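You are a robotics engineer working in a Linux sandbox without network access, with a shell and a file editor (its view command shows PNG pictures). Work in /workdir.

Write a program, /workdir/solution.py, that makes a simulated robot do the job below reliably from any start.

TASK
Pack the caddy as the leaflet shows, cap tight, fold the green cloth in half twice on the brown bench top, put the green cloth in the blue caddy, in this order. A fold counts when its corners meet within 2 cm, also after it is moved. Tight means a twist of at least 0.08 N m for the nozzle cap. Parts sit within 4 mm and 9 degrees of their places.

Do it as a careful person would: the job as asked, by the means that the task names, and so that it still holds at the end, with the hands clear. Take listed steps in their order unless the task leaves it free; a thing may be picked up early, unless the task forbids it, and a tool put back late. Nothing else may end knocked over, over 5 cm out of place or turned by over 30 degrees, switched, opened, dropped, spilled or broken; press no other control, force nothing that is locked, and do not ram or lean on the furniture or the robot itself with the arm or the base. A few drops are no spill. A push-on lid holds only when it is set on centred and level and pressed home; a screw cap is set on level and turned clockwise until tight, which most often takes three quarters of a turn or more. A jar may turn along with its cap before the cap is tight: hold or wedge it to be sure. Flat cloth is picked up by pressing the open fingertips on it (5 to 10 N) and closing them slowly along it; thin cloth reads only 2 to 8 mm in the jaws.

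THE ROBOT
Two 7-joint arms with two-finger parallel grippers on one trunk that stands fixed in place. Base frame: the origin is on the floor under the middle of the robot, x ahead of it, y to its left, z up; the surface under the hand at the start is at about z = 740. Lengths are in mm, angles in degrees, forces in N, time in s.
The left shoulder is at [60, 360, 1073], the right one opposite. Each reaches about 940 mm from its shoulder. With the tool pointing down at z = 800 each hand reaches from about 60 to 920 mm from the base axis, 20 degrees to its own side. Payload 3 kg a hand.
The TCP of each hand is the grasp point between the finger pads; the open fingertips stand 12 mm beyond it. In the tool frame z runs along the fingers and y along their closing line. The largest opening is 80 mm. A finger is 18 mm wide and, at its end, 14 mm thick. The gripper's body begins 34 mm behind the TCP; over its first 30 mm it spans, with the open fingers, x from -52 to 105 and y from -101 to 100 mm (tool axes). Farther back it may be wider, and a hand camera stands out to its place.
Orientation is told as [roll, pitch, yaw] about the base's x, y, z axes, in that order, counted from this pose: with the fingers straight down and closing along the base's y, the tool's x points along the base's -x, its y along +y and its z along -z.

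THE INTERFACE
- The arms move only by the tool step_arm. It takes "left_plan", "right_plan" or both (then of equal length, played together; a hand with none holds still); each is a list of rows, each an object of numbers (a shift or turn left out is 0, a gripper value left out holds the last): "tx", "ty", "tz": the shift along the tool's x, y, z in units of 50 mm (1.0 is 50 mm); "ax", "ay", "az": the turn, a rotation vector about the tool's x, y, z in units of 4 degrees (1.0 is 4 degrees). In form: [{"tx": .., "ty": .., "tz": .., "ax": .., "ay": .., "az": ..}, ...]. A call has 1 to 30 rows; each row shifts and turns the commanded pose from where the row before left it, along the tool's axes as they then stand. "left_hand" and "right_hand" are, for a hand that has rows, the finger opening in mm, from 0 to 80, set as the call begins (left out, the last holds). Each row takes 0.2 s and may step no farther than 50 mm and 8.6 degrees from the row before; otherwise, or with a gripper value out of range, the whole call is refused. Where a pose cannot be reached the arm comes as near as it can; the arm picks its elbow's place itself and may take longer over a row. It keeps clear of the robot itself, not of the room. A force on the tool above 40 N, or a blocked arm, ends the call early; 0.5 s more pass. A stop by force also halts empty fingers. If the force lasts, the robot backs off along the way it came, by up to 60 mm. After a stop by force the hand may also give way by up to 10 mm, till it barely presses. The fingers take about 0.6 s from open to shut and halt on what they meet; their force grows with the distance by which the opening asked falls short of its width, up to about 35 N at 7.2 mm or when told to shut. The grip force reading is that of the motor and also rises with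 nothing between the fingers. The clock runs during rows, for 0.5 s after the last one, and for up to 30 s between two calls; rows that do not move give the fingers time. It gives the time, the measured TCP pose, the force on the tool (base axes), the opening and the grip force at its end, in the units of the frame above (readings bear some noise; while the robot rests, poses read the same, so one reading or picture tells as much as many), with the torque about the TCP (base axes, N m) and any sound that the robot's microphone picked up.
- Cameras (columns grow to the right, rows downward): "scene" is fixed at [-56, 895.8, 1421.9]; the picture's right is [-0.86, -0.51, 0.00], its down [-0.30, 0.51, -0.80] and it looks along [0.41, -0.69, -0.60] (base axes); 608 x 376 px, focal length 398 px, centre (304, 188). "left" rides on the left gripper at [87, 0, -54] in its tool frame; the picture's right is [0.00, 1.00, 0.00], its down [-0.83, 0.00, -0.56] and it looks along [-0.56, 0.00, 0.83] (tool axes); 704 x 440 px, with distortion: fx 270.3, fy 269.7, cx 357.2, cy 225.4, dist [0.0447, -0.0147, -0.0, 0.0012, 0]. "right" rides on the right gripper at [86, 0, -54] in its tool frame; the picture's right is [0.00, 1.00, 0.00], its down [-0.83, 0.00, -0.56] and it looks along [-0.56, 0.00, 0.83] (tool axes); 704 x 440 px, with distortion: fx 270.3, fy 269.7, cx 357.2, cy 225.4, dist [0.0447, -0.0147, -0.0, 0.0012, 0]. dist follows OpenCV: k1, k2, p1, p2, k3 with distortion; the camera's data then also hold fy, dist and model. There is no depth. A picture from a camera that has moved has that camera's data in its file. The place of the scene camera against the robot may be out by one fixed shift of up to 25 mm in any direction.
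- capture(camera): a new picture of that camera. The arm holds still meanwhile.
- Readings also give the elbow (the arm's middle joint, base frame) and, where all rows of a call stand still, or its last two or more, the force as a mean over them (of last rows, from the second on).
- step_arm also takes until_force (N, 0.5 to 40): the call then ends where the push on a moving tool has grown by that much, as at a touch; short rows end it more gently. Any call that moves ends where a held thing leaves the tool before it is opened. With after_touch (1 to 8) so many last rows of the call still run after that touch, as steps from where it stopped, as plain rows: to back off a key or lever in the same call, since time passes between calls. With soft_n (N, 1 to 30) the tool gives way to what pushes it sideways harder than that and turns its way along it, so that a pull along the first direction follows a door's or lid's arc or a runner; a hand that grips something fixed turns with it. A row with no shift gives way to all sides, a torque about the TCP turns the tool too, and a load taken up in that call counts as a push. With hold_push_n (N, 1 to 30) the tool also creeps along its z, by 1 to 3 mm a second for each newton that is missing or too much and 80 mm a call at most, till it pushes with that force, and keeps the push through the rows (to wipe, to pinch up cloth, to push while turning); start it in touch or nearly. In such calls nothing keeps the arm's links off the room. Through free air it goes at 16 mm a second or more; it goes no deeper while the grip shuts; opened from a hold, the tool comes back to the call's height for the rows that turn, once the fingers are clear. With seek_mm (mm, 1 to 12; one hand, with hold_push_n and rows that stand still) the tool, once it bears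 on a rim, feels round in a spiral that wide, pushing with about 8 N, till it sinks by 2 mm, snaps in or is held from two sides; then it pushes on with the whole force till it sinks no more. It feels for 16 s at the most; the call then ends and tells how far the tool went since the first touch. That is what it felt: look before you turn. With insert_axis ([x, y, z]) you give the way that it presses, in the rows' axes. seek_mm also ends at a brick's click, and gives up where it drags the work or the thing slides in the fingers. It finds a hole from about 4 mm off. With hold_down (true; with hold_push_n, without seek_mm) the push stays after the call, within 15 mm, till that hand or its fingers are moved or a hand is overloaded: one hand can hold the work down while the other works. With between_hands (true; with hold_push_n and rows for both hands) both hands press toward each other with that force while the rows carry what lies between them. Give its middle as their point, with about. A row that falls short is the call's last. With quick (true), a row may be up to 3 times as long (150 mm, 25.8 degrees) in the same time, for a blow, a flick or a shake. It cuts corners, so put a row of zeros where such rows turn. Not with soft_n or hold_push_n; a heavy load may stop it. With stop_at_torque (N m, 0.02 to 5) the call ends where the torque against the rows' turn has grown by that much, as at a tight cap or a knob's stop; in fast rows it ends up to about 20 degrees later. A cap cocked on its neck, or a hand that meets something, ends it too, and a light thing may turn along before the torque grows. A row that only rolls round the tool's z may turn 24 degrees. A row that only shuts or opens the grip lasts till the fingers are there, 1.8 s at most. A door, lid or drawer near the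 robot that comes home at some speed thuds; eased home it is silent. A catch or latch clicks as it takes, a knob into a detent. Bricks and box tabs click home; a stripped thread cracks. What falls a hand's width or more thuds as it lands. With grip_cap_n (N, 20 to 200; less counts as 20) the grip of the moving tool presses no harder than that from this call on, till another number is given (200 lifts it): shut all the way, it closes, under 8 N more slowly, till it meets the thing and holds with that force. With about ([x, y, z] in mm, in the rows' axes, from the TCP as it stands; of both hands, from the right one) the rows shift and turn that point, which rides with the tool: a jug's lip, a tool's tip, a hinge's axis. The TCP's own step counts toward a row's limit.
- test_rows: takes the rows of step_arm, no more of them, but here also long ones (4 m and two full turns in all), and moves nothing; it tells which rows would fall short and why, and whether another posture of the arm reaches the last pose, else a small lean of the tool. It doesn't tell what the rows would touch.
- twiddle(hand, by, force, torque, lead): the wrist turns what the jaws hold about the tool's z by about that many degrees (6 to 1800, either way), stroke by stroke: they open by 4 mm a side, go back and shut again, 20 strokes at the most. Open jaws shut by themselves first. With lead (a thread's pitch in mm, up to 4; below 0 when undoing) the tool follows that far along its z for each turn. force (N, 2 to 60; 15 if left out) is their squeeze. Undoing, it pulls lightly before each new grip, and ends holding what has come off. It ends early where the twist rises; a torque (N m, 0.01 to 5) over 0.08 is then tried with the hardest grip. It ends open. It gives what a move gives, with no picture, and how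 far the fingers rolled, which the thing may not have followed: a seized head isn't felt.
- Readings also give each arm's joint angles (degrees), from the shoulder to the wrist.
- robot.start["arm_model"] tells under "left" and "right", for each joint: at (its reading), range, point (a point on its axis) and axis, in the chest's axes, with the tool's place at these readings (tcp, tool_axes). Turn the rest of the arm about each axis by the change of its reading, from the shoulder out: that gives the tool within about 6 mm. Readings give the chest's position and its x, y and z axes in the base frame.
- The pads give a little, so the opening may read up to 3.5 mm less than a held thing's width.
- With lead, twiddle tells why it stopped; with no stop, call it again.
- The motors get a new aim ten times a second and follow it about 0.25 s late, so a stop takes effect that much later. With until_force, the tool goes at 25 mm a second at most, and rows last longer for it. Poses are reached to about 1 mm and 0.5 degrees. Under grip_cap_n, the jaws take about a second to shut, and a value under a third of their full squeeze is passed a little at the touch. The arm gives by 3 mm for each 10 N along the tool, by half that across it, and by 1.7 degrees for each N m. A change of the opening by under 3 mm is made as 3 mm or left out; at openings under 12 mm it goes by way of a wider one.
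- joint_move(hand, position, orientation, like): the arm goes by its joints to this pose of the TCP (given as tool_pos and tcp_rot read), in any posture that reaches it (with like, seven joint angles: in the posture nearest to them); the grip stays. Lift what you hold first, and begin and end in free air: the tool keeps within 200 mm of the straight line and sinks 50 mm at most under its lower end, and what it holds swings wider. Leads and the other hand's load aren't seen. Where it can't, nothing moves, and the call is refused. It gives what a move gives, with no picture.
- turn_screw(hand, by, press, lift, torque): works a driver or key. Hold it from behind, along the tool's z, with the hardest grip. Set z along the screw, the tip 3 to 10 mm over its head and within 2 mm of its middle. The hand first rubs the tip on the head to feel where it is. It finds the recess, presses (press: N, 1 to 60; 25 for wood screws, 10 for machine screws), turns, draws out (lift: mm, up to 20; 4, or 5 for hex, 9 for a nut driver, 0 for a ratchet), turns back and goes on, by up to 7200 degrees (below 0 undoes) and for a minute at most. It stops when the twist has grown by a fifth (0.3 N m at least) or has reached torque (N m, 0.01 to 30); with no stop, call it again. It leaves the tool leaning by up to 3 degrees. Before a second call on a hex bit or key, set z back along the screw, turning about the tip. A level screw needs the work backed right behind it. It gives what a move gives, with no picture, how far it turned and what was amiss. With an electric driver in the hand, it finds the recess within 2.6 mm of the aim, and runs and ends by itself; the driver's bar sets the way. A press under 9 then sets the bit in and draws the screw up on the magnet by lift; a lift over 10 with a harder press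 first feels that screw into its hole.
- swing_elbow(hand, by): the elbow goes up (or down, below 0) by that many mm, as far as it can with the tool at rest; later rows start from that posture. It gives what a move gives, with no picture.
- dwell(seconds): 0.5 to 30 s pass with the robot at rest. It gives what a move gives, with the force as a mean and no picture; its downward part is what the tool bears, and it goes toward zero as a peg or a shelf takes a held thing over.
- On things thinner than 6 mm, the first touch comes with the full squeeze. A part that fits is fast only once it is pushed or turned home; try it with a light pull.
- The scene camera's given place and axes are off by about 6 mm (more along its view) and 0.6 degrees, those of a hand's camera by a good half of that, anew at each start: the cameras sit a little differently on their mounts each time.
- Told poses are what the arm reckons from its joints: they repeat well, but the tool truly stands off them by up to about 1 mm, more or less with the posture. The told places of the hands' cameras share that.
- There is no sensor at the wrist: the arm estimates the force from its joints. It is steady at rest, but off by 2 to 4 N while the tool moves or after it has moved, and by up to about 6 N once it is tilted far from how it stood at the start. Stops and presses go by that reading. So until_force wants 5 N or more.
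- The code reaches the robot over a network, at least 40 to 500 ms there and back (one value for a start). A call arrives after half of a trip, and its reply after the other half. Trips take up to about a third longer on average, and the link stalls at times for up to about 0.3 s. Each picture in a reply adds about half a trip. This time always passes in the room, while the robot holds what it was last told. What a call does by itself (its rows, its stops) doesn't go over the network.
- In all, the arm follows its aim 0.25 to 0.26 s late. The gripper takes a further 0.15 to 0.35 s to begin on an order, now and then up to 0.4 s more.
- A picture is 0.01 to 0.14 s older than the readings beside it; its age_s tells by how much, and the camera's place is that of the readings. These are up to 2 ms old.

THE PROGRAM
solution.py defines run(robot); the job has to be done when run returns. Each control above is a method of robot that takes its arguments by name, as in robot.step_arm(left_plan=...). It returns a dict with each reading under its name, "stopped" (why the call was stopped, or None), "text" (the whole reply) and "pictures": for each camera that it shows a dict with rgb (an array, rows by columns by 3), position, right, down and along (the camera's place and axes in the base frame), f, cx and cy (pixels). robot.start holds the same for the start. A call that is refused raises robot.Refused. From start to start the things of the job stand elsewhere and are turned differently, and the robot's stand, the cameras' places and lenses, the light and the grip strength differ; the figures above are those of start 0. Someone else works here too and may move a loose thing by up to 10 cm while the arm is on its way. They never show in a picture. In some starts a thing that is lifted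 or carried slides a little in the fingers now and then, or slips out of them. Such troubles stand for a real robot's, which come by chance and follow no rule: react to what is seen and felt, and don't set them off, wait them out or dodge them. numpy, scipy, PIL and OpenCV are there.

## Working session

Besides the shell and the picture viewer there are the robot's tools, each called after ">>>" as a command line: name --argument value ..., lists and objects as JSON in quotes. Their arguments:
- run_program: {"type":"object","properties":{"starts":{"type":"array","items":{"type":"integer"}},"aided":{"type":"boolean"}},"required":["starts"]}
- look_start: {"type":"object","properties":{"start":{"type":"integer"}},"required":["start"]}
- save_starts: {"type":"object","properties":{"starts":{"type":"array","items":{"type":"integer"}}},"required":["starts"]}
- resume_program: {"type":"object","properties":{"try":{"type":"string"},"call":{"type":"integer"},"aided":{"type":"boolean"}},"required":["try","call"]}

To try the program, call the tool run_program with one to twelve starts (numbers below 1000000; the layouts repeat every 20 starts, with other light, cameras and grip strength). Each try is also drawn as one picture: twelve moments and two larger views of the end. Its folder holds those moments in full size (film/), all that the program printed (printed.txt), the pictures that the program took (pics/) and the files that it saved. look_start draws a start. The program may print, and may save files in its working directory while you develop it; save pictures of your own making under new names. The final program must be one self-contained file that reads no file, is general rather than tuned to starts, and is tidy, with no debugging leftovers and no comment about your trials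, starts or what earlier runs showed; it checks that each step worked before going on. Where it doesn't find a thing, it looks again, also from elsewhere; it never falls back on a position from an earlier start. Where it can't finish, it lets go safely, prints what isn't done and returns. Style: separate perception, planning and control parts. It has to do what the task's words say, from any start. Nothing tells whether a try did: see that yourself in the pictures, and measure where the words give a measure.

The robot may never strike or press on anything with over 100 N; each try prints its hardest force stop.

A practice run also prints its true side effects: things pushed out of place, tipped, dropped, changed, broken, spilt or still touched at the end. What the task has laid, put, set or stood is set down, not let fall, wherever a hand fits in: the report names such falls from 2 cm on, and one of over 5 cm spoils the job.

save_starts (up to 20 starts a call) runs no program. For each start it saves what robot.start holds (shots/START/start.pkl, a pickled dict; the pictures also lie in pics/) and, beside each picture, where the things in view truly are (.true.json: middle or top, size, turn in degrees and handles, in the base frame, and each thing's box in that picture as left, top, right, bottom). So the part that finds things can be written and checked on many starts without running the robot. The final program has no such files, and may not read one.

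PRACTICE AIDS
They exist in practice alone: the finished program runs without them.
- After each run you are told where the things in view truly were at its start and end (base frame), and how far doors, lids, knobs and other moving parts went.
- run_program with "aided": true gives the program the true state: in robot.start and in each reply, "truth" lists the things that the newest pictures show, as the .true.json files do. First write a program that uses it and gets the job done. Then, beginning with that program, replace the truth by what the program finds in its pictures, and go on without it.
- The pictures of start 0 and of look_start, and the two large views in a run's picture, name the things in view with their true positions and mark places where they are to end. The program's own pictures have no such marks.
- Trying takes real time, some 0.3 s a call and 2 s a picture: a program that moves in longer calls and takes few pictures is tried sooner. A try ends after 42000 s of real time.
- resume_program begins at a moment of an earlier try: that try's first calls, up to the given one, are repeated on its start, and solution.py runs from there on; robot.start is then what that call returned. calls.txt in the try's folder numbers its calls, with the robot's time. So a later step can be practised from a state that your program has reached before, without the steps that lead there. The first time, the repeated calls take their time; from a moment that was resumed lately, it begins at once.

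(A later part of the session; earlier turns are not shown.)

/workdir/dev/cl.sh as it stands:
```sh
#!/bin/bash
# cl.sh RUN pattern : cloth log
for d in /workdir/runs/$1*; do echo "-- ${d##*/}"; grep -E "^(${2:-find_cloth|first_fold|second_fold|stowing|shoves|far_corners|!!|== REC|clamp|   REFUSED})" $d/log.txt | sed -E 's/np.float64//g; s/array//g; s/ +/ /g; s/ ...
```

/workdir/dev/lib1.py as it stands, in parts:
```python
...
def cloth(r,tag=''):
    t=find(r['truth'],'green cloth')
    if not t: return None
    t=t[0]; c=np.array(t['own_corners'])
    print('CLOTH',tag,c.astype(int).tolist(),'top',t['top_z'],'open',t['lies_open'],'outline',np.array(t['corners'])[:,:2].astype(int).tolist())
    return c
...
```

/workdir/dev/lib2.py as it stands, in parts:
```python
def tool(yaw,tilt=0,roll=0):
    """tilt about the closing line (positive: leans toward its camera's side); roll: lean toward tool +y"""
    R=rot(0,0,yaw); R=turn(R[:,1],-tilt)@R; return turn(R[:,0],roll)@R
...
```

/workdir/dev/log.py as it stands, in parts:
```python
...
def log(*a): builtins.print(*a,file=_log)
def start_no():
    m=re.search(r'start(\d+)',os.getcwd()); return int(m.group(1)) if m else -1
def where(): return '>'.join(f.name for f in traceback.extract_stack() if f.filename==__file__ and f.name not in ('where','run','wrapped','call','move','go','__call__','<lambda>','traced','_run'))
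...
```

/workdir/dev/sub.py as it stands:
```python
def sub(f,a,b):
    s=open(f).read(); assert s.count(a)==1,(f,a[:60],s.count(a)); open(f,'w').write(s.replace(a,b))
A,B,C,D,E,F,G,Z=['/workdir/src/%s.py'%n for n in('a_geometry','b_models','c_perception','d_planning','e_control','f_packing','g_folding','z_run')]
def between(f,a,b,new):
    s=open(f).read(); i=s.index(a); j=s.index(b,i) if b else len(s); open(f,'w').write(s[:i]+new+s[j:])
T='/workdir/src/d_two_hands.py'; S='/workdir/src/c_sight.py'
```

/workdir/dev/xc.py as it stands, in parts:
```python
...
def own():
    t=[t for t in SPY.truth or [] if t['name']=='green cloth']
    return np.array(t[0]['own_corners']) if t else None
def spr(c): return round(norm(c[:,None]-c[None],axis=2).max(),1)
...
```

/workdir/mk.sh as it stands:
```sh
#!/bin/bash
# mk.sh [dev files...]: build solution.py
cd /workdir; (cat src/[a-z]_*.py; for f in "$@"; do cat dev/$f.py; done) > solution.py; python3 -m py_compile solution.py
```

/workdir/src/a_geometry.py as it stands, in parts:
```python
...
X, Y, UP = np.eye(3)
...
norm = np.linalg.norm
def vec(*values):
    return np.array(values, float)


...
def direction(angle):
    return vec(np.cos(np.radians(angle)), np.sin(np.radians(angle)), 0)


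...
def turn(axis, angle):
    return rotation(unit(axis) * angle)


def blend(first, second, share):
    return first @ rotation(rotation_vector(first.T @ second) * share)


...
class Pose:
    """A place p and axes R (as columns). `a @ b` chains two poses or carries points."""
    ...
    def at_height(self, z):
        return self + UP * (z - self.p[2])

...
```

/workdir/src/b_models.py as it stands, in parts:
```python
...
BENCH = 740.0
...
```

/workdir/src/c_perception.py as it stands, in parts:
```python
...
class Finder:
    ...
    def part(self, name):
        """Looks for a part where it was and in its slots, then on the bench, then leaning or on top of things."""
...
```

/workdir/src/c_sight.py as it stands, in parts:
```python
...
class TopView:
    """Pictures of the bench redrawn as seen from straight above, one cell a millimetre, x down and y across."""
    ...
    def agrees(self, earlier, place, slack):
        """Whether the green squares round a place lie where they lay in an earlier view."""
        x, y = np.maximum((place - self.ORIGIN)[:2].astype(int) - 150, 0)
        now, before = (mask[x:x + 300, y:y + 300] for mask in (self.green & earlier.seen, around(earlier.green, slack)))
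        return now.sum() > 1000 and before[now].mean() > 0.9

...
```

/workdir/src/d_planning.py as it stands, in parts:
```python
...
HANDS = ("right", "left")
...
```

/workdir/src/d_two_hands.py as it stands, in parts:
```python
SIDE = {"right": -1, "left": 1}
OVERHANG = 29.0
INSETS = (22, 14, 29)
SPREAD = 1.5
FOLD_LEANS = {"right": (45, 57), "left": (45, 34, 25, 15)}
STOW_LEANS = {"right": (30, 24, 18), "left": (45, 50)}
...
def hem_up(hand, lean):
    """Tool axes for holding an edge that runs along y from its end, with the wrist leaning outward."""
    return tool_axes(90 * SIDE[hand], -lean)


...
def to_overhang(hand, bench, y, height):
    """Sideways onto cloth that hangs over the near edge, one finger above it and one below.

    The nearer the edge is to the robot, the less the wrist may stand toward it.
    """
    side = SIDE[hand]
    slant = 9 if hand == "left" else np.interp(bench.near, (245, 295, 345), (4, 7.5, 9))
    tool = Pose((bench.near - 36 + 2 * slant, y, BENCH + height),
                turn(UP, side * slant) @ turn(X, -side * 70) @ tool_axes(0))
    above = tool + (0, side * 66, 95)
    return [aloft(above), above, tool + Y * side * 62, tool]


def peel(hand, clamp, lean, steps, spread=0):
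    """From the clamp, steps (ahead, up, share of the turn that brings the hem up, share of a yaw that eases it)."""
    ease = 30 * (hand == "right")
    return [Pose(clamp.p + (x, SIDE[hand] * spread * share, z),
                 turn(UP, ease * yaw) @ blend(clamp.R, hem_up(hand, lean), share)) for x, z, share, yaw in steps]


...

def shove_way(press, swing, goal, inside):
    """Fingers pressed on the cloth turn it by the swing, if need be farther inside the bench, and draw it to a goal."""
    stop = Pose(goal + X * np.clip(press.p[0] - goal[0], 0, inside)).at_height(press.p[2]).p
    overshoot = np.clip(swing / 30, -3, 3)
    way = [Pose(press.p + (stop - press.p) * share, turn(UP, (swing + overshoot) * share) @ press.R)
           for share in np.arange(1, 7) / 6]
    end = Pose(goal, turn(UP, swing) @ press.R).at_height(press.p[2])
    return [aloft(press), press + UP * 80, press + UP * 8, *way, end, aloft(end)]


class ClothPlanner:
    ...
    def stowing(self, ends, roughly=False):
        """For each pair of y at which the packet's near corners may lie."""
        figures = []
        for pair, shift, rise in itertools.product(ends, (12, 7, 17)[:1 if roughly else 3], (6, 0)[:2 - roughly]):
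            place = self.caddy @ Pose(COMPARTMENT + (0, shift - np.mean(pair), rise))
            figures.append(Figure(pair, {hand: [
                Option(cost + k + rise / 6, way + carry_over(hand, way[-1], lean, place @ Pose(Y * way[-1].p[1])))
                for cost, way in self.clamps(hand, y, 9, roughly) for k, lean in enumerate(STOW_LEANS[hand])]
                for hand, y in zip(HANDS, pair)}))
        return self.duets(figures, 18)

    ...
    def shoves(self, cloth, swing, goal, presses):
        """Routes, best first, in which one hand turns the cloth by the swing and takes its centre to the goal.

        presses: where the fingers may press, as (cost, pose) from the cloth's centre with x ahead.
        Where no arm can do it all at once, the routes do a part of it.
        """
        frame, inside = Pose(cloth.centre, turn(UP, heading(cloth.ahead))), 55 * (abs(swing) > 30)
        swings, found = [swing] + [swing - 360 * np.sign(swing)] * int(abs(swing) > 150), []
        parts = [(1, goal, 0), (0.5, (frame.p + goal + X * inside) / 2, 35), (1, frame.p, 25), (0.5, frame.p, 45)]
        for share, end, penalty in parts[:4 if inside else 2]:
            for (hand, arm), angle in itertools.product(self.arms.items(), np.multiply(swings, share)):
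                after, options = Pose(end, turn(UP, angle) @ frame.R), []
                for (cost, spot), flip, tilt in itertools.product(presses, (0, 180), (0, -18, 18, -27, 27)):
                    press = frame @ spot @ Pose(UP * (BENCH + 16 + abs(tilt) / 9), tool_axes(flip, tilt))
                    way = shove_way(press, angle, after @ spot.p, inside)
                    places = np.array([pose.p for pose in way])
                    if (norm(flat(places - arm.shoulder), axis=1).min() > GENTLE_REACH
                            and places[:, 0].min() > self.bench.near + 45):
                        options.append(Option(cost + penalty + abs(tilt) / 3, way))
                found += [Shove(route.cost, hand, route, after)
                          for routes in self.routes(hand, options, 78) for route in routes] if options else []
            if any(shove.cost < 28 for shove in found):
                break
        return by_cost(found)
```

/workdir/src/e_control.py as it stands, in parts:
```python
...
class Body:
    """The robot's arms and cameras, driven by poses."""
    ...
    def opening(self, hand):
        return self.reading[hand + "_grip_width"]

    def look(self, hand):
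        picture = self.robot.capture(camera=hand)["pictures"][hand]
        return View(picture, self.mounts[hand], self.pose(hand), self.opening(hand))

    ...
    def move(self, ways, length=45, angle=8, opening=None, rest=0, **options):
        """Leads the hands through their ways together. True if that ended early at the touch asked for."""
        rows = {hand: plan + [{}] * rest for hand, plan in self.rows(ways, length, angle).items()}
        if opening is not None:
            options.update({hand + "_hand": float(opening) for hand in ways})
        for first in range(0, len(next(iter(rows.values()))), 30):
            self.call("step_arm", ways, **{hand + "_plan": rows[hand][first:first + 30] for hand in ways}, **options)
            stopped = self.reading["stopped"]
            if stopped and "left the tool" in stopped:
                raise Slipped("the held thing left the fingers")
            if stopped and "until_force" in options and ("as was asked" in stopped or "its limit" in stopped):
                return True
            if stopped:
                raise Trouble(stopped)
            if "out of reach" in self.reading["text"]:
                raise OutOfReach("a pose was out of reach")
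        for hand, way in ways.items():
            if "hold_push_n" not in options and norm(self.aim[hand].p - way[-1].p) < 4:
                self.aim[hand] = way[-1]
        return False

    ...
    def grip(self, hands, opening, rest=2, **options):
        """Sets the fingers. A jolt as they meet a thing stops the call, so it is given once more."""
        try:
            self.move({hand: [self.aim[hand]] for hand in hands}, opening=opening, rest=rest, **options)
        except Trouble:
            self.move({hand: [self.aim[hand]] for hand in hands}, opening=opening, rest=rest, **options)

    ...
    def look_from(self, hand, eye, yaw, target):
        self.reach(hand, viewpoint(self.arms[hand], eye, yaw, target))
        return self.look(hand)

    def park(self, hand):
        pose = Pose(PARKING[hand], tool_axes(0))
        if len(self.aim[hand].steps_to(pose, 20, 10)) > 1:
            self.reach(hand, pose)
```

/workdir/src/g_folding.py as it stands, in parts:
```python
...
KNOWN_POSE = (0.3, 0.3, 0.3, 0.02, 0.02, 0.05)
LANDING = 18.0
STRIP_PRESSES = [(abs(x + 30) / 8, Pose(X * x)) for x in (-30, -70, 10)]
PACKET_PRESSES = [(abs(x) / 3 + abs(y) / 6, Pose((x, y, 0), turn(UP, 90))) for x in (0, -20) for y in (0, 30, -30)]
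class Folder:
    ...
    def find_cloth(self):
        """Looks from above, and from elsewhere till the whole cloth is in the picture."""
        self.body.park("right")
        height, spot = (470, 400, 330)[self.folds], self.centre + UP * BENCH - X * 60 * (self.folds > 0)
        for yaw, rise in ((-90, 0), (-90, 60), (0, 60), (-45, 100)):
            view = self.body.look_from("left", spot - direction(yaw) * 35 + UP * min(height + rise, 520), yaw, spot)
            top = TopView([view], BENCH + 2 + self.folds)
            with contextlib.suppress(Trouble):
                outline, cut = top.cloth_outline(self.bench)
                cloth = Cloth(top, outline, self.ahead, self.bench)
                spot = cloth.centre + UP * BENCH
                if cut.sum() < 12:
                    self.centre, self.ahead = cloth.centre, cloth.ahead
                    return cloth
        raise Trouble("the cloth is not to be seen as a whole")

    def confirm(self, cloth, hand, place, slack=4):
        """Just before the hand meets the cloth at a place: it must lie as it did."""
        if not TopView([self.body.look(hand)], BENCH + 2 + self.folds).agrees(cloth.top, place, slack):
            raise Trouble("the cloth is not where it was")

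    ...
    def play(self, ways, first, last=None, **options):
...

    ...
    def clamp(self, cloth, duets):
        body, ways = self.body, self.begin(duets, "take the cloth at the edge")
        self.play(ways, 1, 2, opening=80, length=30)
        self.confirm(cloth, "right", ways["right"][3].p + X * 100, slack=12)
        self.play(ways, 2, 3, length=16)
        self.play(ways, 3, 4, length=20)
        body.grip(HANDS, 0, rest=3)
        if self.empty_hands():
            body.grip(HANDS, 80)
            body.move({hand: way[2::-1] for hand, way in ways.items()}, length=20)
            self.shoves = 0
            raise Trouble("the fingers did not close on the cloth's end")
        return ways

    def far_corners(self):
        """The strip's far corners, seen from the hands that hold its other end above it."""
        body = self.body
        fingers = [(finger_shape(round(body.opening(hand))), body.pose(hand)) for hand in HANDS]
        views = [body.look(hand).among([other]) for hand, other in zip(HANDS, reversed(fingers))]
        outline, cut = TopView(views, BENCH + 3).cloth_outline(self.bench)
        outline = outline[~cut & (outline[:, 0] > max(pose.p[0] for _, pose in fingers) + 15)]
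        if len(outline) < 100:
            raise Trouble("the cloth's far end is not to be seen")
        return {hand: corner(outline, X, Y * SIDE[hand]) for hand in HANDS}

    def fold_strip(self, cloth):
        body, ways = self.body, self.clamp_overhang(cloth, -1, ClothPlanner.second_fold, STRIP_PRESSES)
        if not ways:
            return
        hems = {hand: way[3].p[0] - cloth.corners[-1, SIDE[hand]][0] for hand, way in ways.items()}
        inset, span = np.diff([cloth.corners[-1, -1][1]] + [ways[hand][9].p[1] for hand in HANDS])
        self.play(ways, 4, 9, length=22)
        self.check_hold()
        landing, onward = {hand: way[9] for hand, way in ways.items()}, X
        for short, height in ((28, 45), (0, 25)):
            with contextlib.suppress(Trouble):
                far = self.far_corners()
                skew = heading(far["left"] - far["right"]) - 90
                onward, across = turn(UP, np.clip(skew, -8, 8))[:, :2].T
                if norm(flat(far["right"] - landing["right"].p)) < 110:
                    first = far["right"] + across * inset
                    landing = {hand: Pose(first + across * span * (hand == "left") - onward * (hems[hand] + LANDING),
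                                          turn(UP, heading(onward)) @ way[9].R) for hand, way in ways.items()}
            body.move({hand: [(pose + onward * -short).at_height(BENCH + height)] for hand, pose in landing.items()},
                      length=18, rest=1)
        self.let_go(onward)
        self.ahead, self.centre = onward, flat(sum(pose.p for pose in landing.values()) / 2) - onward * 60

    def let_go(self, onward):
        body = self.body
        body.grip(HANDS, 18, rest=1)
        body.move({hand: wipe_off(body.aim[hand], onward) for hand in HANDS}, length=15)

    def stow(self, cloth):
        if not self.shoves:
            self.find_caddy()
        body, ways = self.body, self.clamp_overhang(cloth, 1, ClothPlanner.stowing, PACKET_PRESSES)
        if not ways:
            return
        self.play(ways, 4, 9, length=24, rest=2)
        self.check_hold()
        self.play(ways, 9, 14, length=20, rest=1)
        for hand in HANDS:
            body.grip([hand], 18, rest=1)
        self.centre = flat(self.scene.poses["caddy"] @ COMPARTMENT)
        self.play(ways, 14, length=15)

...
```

```bash
cd /workdir && W=200 dev/cl.sh 048_start 'ST (variant|land|end)' | paste - - - - | sed -E 's/ST //g; s/-- 048_start//' | cut -c1-250
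cat > /tmp/e.py <<'EOF'
exec(open('/workdir/dev/sub.py').read())
sub(T,"SPREAD = 1.5\n","")
between(T,"def peel(","def shove_way",'''def peel(hand, clamp, lean, steps):
    """From the clamp, steps (ahead, up, share of the turn that brings the hem up, share of a yaw that eases it).

    As the hands come upright they draw a little together, so that the hem is not stretched.
    """
    ease, inward = 30 * (hand == "right"), -SIDE[hand] * (CLAMP_LEAN - lean) / 12
    return [Pose(clamp.p + (x, inward * share, z), turn(UP, ease * yaw) @ blend(clamp.R, hem_up(hand, lean), share))
            for x, z, share, yaw in steps]


def wipe_off(tool, onward):
    """With the fingers a little open: lays the hem over, and goes up."""
    return [Pose(tool.p + onward * ahead + UP * up, turn(np.cross(UP, onward), -tip) @ tool.R)
            for ahead, up, tip in ((12, 10, 5), (42, 16, 10), (46, 40, 10), (0, 135, 0))]


def fold_over(hand, clamp, lean, pull):
    """The strip's near end in an arc to its far end; at first the whole strip is drawn nearer by the pull."""
    steps = ((0, 82, 0, 0), (35, 88, 0.3, 0.7), (95, 110, 1, 1), (175, 160, 1, 0.8), (250, 85, 1, 0.3), (340, 18, 1, 0))
    way = [pose + X * -pull for pose in peel(hand, clamp, lean, steps)]
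    return way + wipe_off(way[-1], X)[1::2]


def carry_over(hand, clamp, lean, place):
    """The packet lifted till it hangs, and laid toward the robot in a place whose y = 0 stands for that of the base."""
    way = peel(hand, clamp, 45, ((0, 82, 0, 0), (35, 90, 0.3, 0.7), (100, 130, 1, 1), (160, 245, 1, 0.8)))
    y = peel(hand, clamp, lean, [(0, 0, 1, 0)])[0].p[1]
    way += [place @ Pose((x, y, z), hem_up(hand, lean))
            for x, z in ((95, 251), (108, 205), (85, 180), (25, 114), (-30, 56), (-55, 28))]
    return way + wipe_off(way[-1], place.R @ -X)


''')
sub(T,"INSETS = (22, 14, 29)\n","INSETS = (22, 14, 29)\nCLAMP_LEAN = 70\n")
sub(T,"turn(X, -side * 70)","turn(X, -side * CLAMP_LEAN)")
sub(T,"carry_over(hand, way[-1], lean, place @ Pose(Y * way[-1].p[1])))","carry_over(hand, way[-1], lean, place))")
sub(T,'''        parts = [(1, goal, 0), (0.5, (frame.p + goal + X * inside) / 2, 35), (1, frame.p, 25), (0.5, frame.p, 45)]
        for share, end, penalty in parts[:4 if inside else 2]:
''','''        beside = vec(max(frame.p[0], goal[0] + inside), goal[1], 0)
        parts = [(1, goal, 0), (1, beside, 20), (0.5, (frame.p + goal + X * inside) / 2, 35), (1, frame.p, 25),
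                 (1, beside - Y * 70, 30), (0.5, frame.p, 45)]
        for share, end, penalty in [part for part in parts if inside or part[1] is goal or norm(part[1] - frame.p) > 40]:
''')
sub(E,"norm(self.aim[hand].p - way[-1].p) < 4","norm(self.aim[hand].p - way[-1].p) < 8")
sub(G,'''    def confirm(self, cloth, hand, place, slack=4):
        """Just before the hand meets the cloth at a place: it must lie as it did."""
        if not TopView([self.body.look(hand)], BENCH + 2 + self.folds).agrees(cloth.top, place, slack):''','''    def confirm(self, cloth, hand, place, slack=4):
        """Just before the hand meets the cloth at a place: it must lie as it did. Folded, it stands up more."""
        top = TopView([self.body.look(hand)], BENCH + 2 + self.folds)
        if not top.agrees(cloth.top, place, slack * (1 + self.folds)):''')
sub(G,"slack=12)","slack=11)")
between(G,"        self.body.park(\"right\")\n        height, spot","            top = TopView([view]",'''        stowed = self.centre[1] < self.scene.poses["caddy"].p[1] + 100
        hand, other = HANDS if stowed else reversed(HANDS)
        self.body.park(other)
        height, spot = (470, 400, 330)[self.folds], self.centre + UP * BENCH - X * 60 * (self.folds > 0)
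        for yaw, rise in ((-90 * (not stowed), 0), (-90, 60), (0, 60), (-45, 100)):
            view = self.body.look_from(hand, spot - direction(yaw) * 35 + UP * min(height + rise, 520), yaw, spot)
''')
sub(G,'''        self.let_go(onward)
''','''        body.grip(HANDS, 18, rest=1)
        body.move({hand: wipe_off(body.aim[hand], onward) for hand in HANDS}, length=12)
''')
between(G,"    def let_go(self, onward):","    def stow(","")
sub(G,'''        for hand in HANDS:
            body.grip([hand], 18, rest=1)
''','''        body.grip(HANDS, 18, rest=1)
''')
sub(G,"self.play(ways, 14, length=15)","self.play(ways, 14, length=12)")
sub(G,'''        body = self.body
        body.grip(HANDS, 60)
''','''        body = self.body
        holding = [hand for hand in HANDS if 1 < body.opening(hand) < 8 and body.aim[hand].p[2] > BENCH + 70]
        with contextlib.suppress(Trouble):
            if holding:
                body.move({hand: [body.aim[hand].at_height(BENCH + 70)] for hand in holding}, length=5, until_force=8)
        body.grip(HANDS, 60)
''')
sub(T,"(12, 7, 17)[:1 if roughly else 3]","(5, 10, 0, 15)[:2 if roughly else 4]")
EOF
python3 /tmp/e.py; grep -n "def hand_shape" -A32 src/b_models.py; sed -n 208,236p src/b_models.py
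```

```text
321	variant 0 57	land tcp [-28,22,27] L1 [709,147,741] [[6,0,2],[-25,0,32],[-28,11,43]] 54.4	end tcp [-57,13,153] L1 [739,155,741] [[6,0,2],[13,7,8],[13,10,11]] 19.7
341	variant 1 57	land tcp [-24,25,25] L1 [708,135,741] [[5,-3,2],[-23,9,40],[-24,18,44]] 55.2	end tcp [-23,21,154] L1 [708,135,741] [[5,-4,2],[18,5,3],[13,7,5]] 18.9
361	variant 2 57	land tcp [-36,13,27] L1 [719,160,741] [[5,-2,1],[-36,-1,34],[-36,9,39]] 57.0	end tcp [-33,14,156] L1 [716,160,741] [[6,-3,2],[18,8,3],[3,6,5]] 19.9
381	variant 3 57	land tcp [-32,20,28] L1 [714,151,741] [[6,-3,1],[-30,1,33],[-33,11,42]] 58.3	end tcp [-30,21,157] L1 [712,150,741] [[5,-3,2],[14,5,2],[11,7,6]] 15.0
403	variant 0 57	land tcp [-24,22,26] L1 [681,163,741] [[5,-2,2],[-25,17,41],[-25,27,42]] 57.8	end tcp [-26,19,154] L1 [682,163,741] [[4,-3,2],[9,3,4],[11,10,5]] 15.7
423	variant 1 57	land tcp [-40,17,27] L1 [702,172,741] [[5,-4,1],[-41,3,36],[-41,11,41]] 62.8	end tcp [-39,18,157] L1 [701,170,741] [[5,-4,2],[10,7,3],[2,8,6]] 13.0
443	variant 2 57	land tcp [-37,14,26] L1 [700,177,741] [[5,-5,2],[-37,1,33],[-38,10,38]] 58.1	end tcp [-34,16,157] L1 [697,175,741] [[5,-5,2],[11,2,3],[8,9,6]] 14.9
463	variant 3 57	land tcp [-34,14,26] L1 [697,177,741] [[6,-2,1],[-34,-2,34],[-35,9,40]] 57.6	end tcp [-30,13,155] L1 [694,176,741] [[6,-3,2],[15,1,2],[4,3,5]] 15.2
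483	variant 0 45	land tcp [-34,20,28] L1 [698,165,741] [[5,-5,1],[-33,7,39],[-34,18,43]] 61.8	end tcp [-40,32,156] L1 [705,153,741] [[4,-6,2],[26,7,7],[26,25,9]] 38.7
503	variant 1 45	land tcp [-39,14,27] L1 [702,167,741] [[6,-2,1],[-39,1,38],[-39,10,42]] 62.0	end tcp [-40,12,154] L1 [703,167,741] [[5,-3,2],[14,4,3],[7,4,5]] 14.9
523	variant 2 45	land tcp [-39,12,29] L1 [701,173,741] [[6,-4,2],[-39,-2,38],[-40,7,43]] 62.6	end tcp [-36,13,159] L1 [698,172,741] [[5,-4,2],[15,4,3],[0,4,6]] 15.8
543	variant 3 45	land tcp [-34,19,26] L1 [689,163,741] [[5,-2,1],[-33,15,39],[-34,25,42]] 62.7	end tcp [-32,16,155] L1 [689,163,741] [[5,-3,2],[-56,12,33],[-53,9,31]] 70.0
141:def hand_shape(opening):
142-    """The gripper in its tool frame."""
143-    return Shape(finger_shape(opening).solids + HAND_BODY, spacing=40)
144-
145-
146-Grasp = namedtuple("Grasp", "pose width cost makeshift", defaults=[False])
147-
148-
149-def holds(height, closing, width, cost, short=0, tilts=range(-90, 91, 10)):
150-    """Grasps across a part's axis at this height, with the closing line at this heading."""
151-    return [Grasp(Pose(UP * height, tool_axes(closing - 90, tilt)).back(short), width, cost) for tilt in tilts]
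152-
153-
154-class Part:
155-    """A thing to pack. Its frame stands at the middle of its foot, as it is to sit in the caddy.
156-
157-    twins: turns that leave it looking the same. rests: turns in which it can be set on a level top;
158-    tipped: those in which it may come to lie besides.
159-    """
160-
161-    def __init__(self, name, solids, twins, rests, grasps, tipped=()):
162-        self.name, self.shape, self.twins = name, Shape(solids, spacing=3), twins
163-        self.height = self.shape.corners[:, 2].max()
164-        self.middle, self.heart = UP * self.height / 2, UP * self.shape.points[:, 2].mean()
165-        self.rests, self.tipped = ([self.resting(rotation(way)) for way in ways] for ways in (rests, tipped))
166-        self.grasps = [grasp for grasp in grasps if self.clears_hand(grasp)]
167-
168-    def resting(self, R):
169-        return Pose(-flat(R @ self.middle) - UP * (self.shape.corners @ R[2]).min(), R)
170-
171-    def yaws(self, rest, step):
172-        """The turns about the upright in which the part looks different when it rests that way."""
173-        alike = sum(np.allclose(rest.R[2] @ twin.R, rest.R[2], atol=0.01) for twin in self.twins)
           spins(2) + [spin @ Pose(UP * 60, turn(Y, 180)) for spin in spins(2)],
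           [0 * Y, 90 * Y, 90 * X],
           holds(55, 90, 40, 0) + holds(54, 0, 12, 1) + holds(52, 90, 40, 3, 7.5))

FLOOR, INSERT_TOP, WALL_TOP = 6.0, 30.0, 42.0
INSERT_Y = -110.0
SOCKETS = {"bottle": 93.5, "brush": 36.3, "pencil": -6.6, "first pad": -50.0, "second pad": -95.0}
PARTS = {"bottle": BOTTLE, "cap": CAP, "brush": BRUSH, "pencil": PENCIL, "first pad": PAD, "second pad": PAD}
CADDY = Shape([box((-131, -125), (-148, 148), (0, WALL_TOP)), box((125, 131), (-148, 148), (0, WALL_TOP)),
               box((-126, 126), (-148, -142), (0, WALL_TOP)), box((-126, 126), (142, 148), (0, WALL_TOP)),
               box((-126, 126), (-78, -72), (0, WALL_TOP)), box((-125, 125), (-142, -78), (0, INSERT_TOP)),
               box((-125, 125), (-72, 142), (0, FLOOR))],
              [rectangle(23.3, 23.3, INSERT_TOP, (SOCKETS["bottle"], INSERT_Y)),
               ring(8.8, INSERT_TOP, (SOCKETS["brush"], INSERT_Y)),
               rectangle(5, 8, INSERT_TOP, (SOCKETS["pencil"], INSERT_Y)),
               rectangle(7, 21.2, INSERT_TOP, (SOCKETS["first pad"], INSERT_Y)),
               rectangle(7, 21.2, INSERT_TOP, (SOCKETS["second pad"], INSERT_Y))], spacing=6)
COMPARTMENT = vec(0, 35, FLOOR)
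CAP_SEAT, CAP_LOOSE = 96.0, 6.0

RACK_FLOOR, RACK_TOP = 5.0, 23.0
RACK_SLOTS = ((BRUSH, 65.0), (PENCIL, 19.0), (PAD, -26.0), (PAD, -71.0))
RACK = Shape([box((-97, 97), (-26.3, 26.3), (0, RACK_TOP), "wood")],
             [rectangle(7, 21.2, RACK_TOP, (x, 0)) for part, x in RACK_SLOTS if part is PAD], spacing=6)
LEAFLET = Shape([Solid([(x, y, z) for y in (-210, 210) for x, z in ((0, 0), (153, 265), (193, 0))], "white")],
                spacing=12)

SHEET, STRIP, PACKET = vec(400, 320), vec(400, 160), vec(200, 160)
DROOP = 0.47
```

```bash
cd /workdir && cat > /tmp/e.py <<'EOF'
exec(open('/workdir/dev/sub.py').read())
sub(G,"LANDING = 18.0\n","LANDING, EASING = 18.0, 12.0\n")
sub(G,'''        body.grip(HANDS, 18, rest=1)
        body.move({hand: wipe_off''','''        body.move({hand: [body.aim[hand] + onward * -EASING] for hand in HANDS}, length=6, rest=1)
        body.grip(HANDS, 18, rest=1)
        body.move({hand: wipe_off''')
EOF
python3 /tmp/e.py
cat > dev/x22.py <<'EOF'
# corner traces
V=start_no()//20%3; LANDING,EASING=((18,14),(30,0),(22,7))[V]; log('ST variant',V)
def st(tag):
    o=own()
    if o is None or spr(o)>110: return
    if 'IDX' not in G: G['IDX']=np.argsort(o[:,2])
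    i=IDX; log('ST',tag,'L1',o[i[0]].round().astype(int).tolist(),(o[i[1:]]-o[i[0]]).round().astype(int).tolist(),spr(o))
_move=Body.move
def move(s,*a,**k):
    try: return _move(s,*a,**k)
    finally:
        w=where().split('>')
        if not {'reach','enter','park'}&set(w): st('>'.join(w[-2:]))
Body.move=move
EOF
./mk.sh log xc x20 x22; OMP_NUM_THREADS=1 timeout 550 python3 dev/t16.py 0 7 14 2>&1 | cut -c1-170
```

```text
0 (420, -60) [480. 327.   0.] -7 F1 c21 n150  r3(-7,0)[300 350 765] l5(-7,0)[660 304 765] 1s
   F2 c70 n142 [280. 440.] r52(-89,-45)[557 304 765] l18(90,-45)[567 416 765] 4s
   S1 c10 right (0,0)->(0,0) to [411. 360.   0.] 0 5s
   ST c71 n28 [320. 480.] r57(-90,-24)[365 -69 780] l12(90,-50)[365  41 780] 17s
   S2 c23 left (90,0)->(-90,0) to [507. 400.   0.] -180 19s
   ST c71 n49 [320. 480.] r57(-90,-24)[365 -69 780] l12(90,-50)[365  41 780] 25s
   S3 c30 right (90,27)->(90,27) to [311. 400.   0.] 180
7 (470, -210) [562. 164.   0.] 3 F1 c6 n150  r0(2,0)[380 156 765] l5(2,0)[743 171 765] 1s
   F2 c75 n71 [220. 380.] r39(-90,-57)[614 243 765] l36(90,-25)[617 354 765] 4s
   S1 c5 right (0,0)->(0,0) to [461. 300.   0.] 0 4s
   ST c56 n37 [240. 400.] r35(-90,-24)[ 415 -219  780] l18(90,-50)[ 415 -109  780] 15s
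   S2 c21 left (90,0)->(-90,0) to [557. 320.   0.] -180 17s
   ST c56 n42 [240. 400.] r35(-90,-24)[ 415 -219  780] l18(90,-50)[ 415 -109  780] 23s
   S3 c18 right (90,18)->(90,18) to [361. 320.   0.] 180
14 (620, -160) [664. 202.   0.] -6 F1 c27 n150  r5(-5,28)[483 220 765] l18(-5,28)[845 184 765] 1s
   F2 c14 n136 [ 70. 230.] r10(-89,-45)[732  94 765] l4(90,-45)[732 206 765] 8s
   S1 c0 left (0,0)->(0,0) to [611. 150.   0.] 0 9s
   ST c12 n16 [180. 340.] r4(-90,-24)[ 565 -169  780] l5(90,-50)[565 -59 780] 23s
   S2 c2 left (-90,0)->(90,0) to [511. 260.   0.] 180 25s
   ST c12 n35 [180. 340.] r4(-90,-24)[ 565 -169  780] l5(90,-50)[565 -59 780] 31s
```

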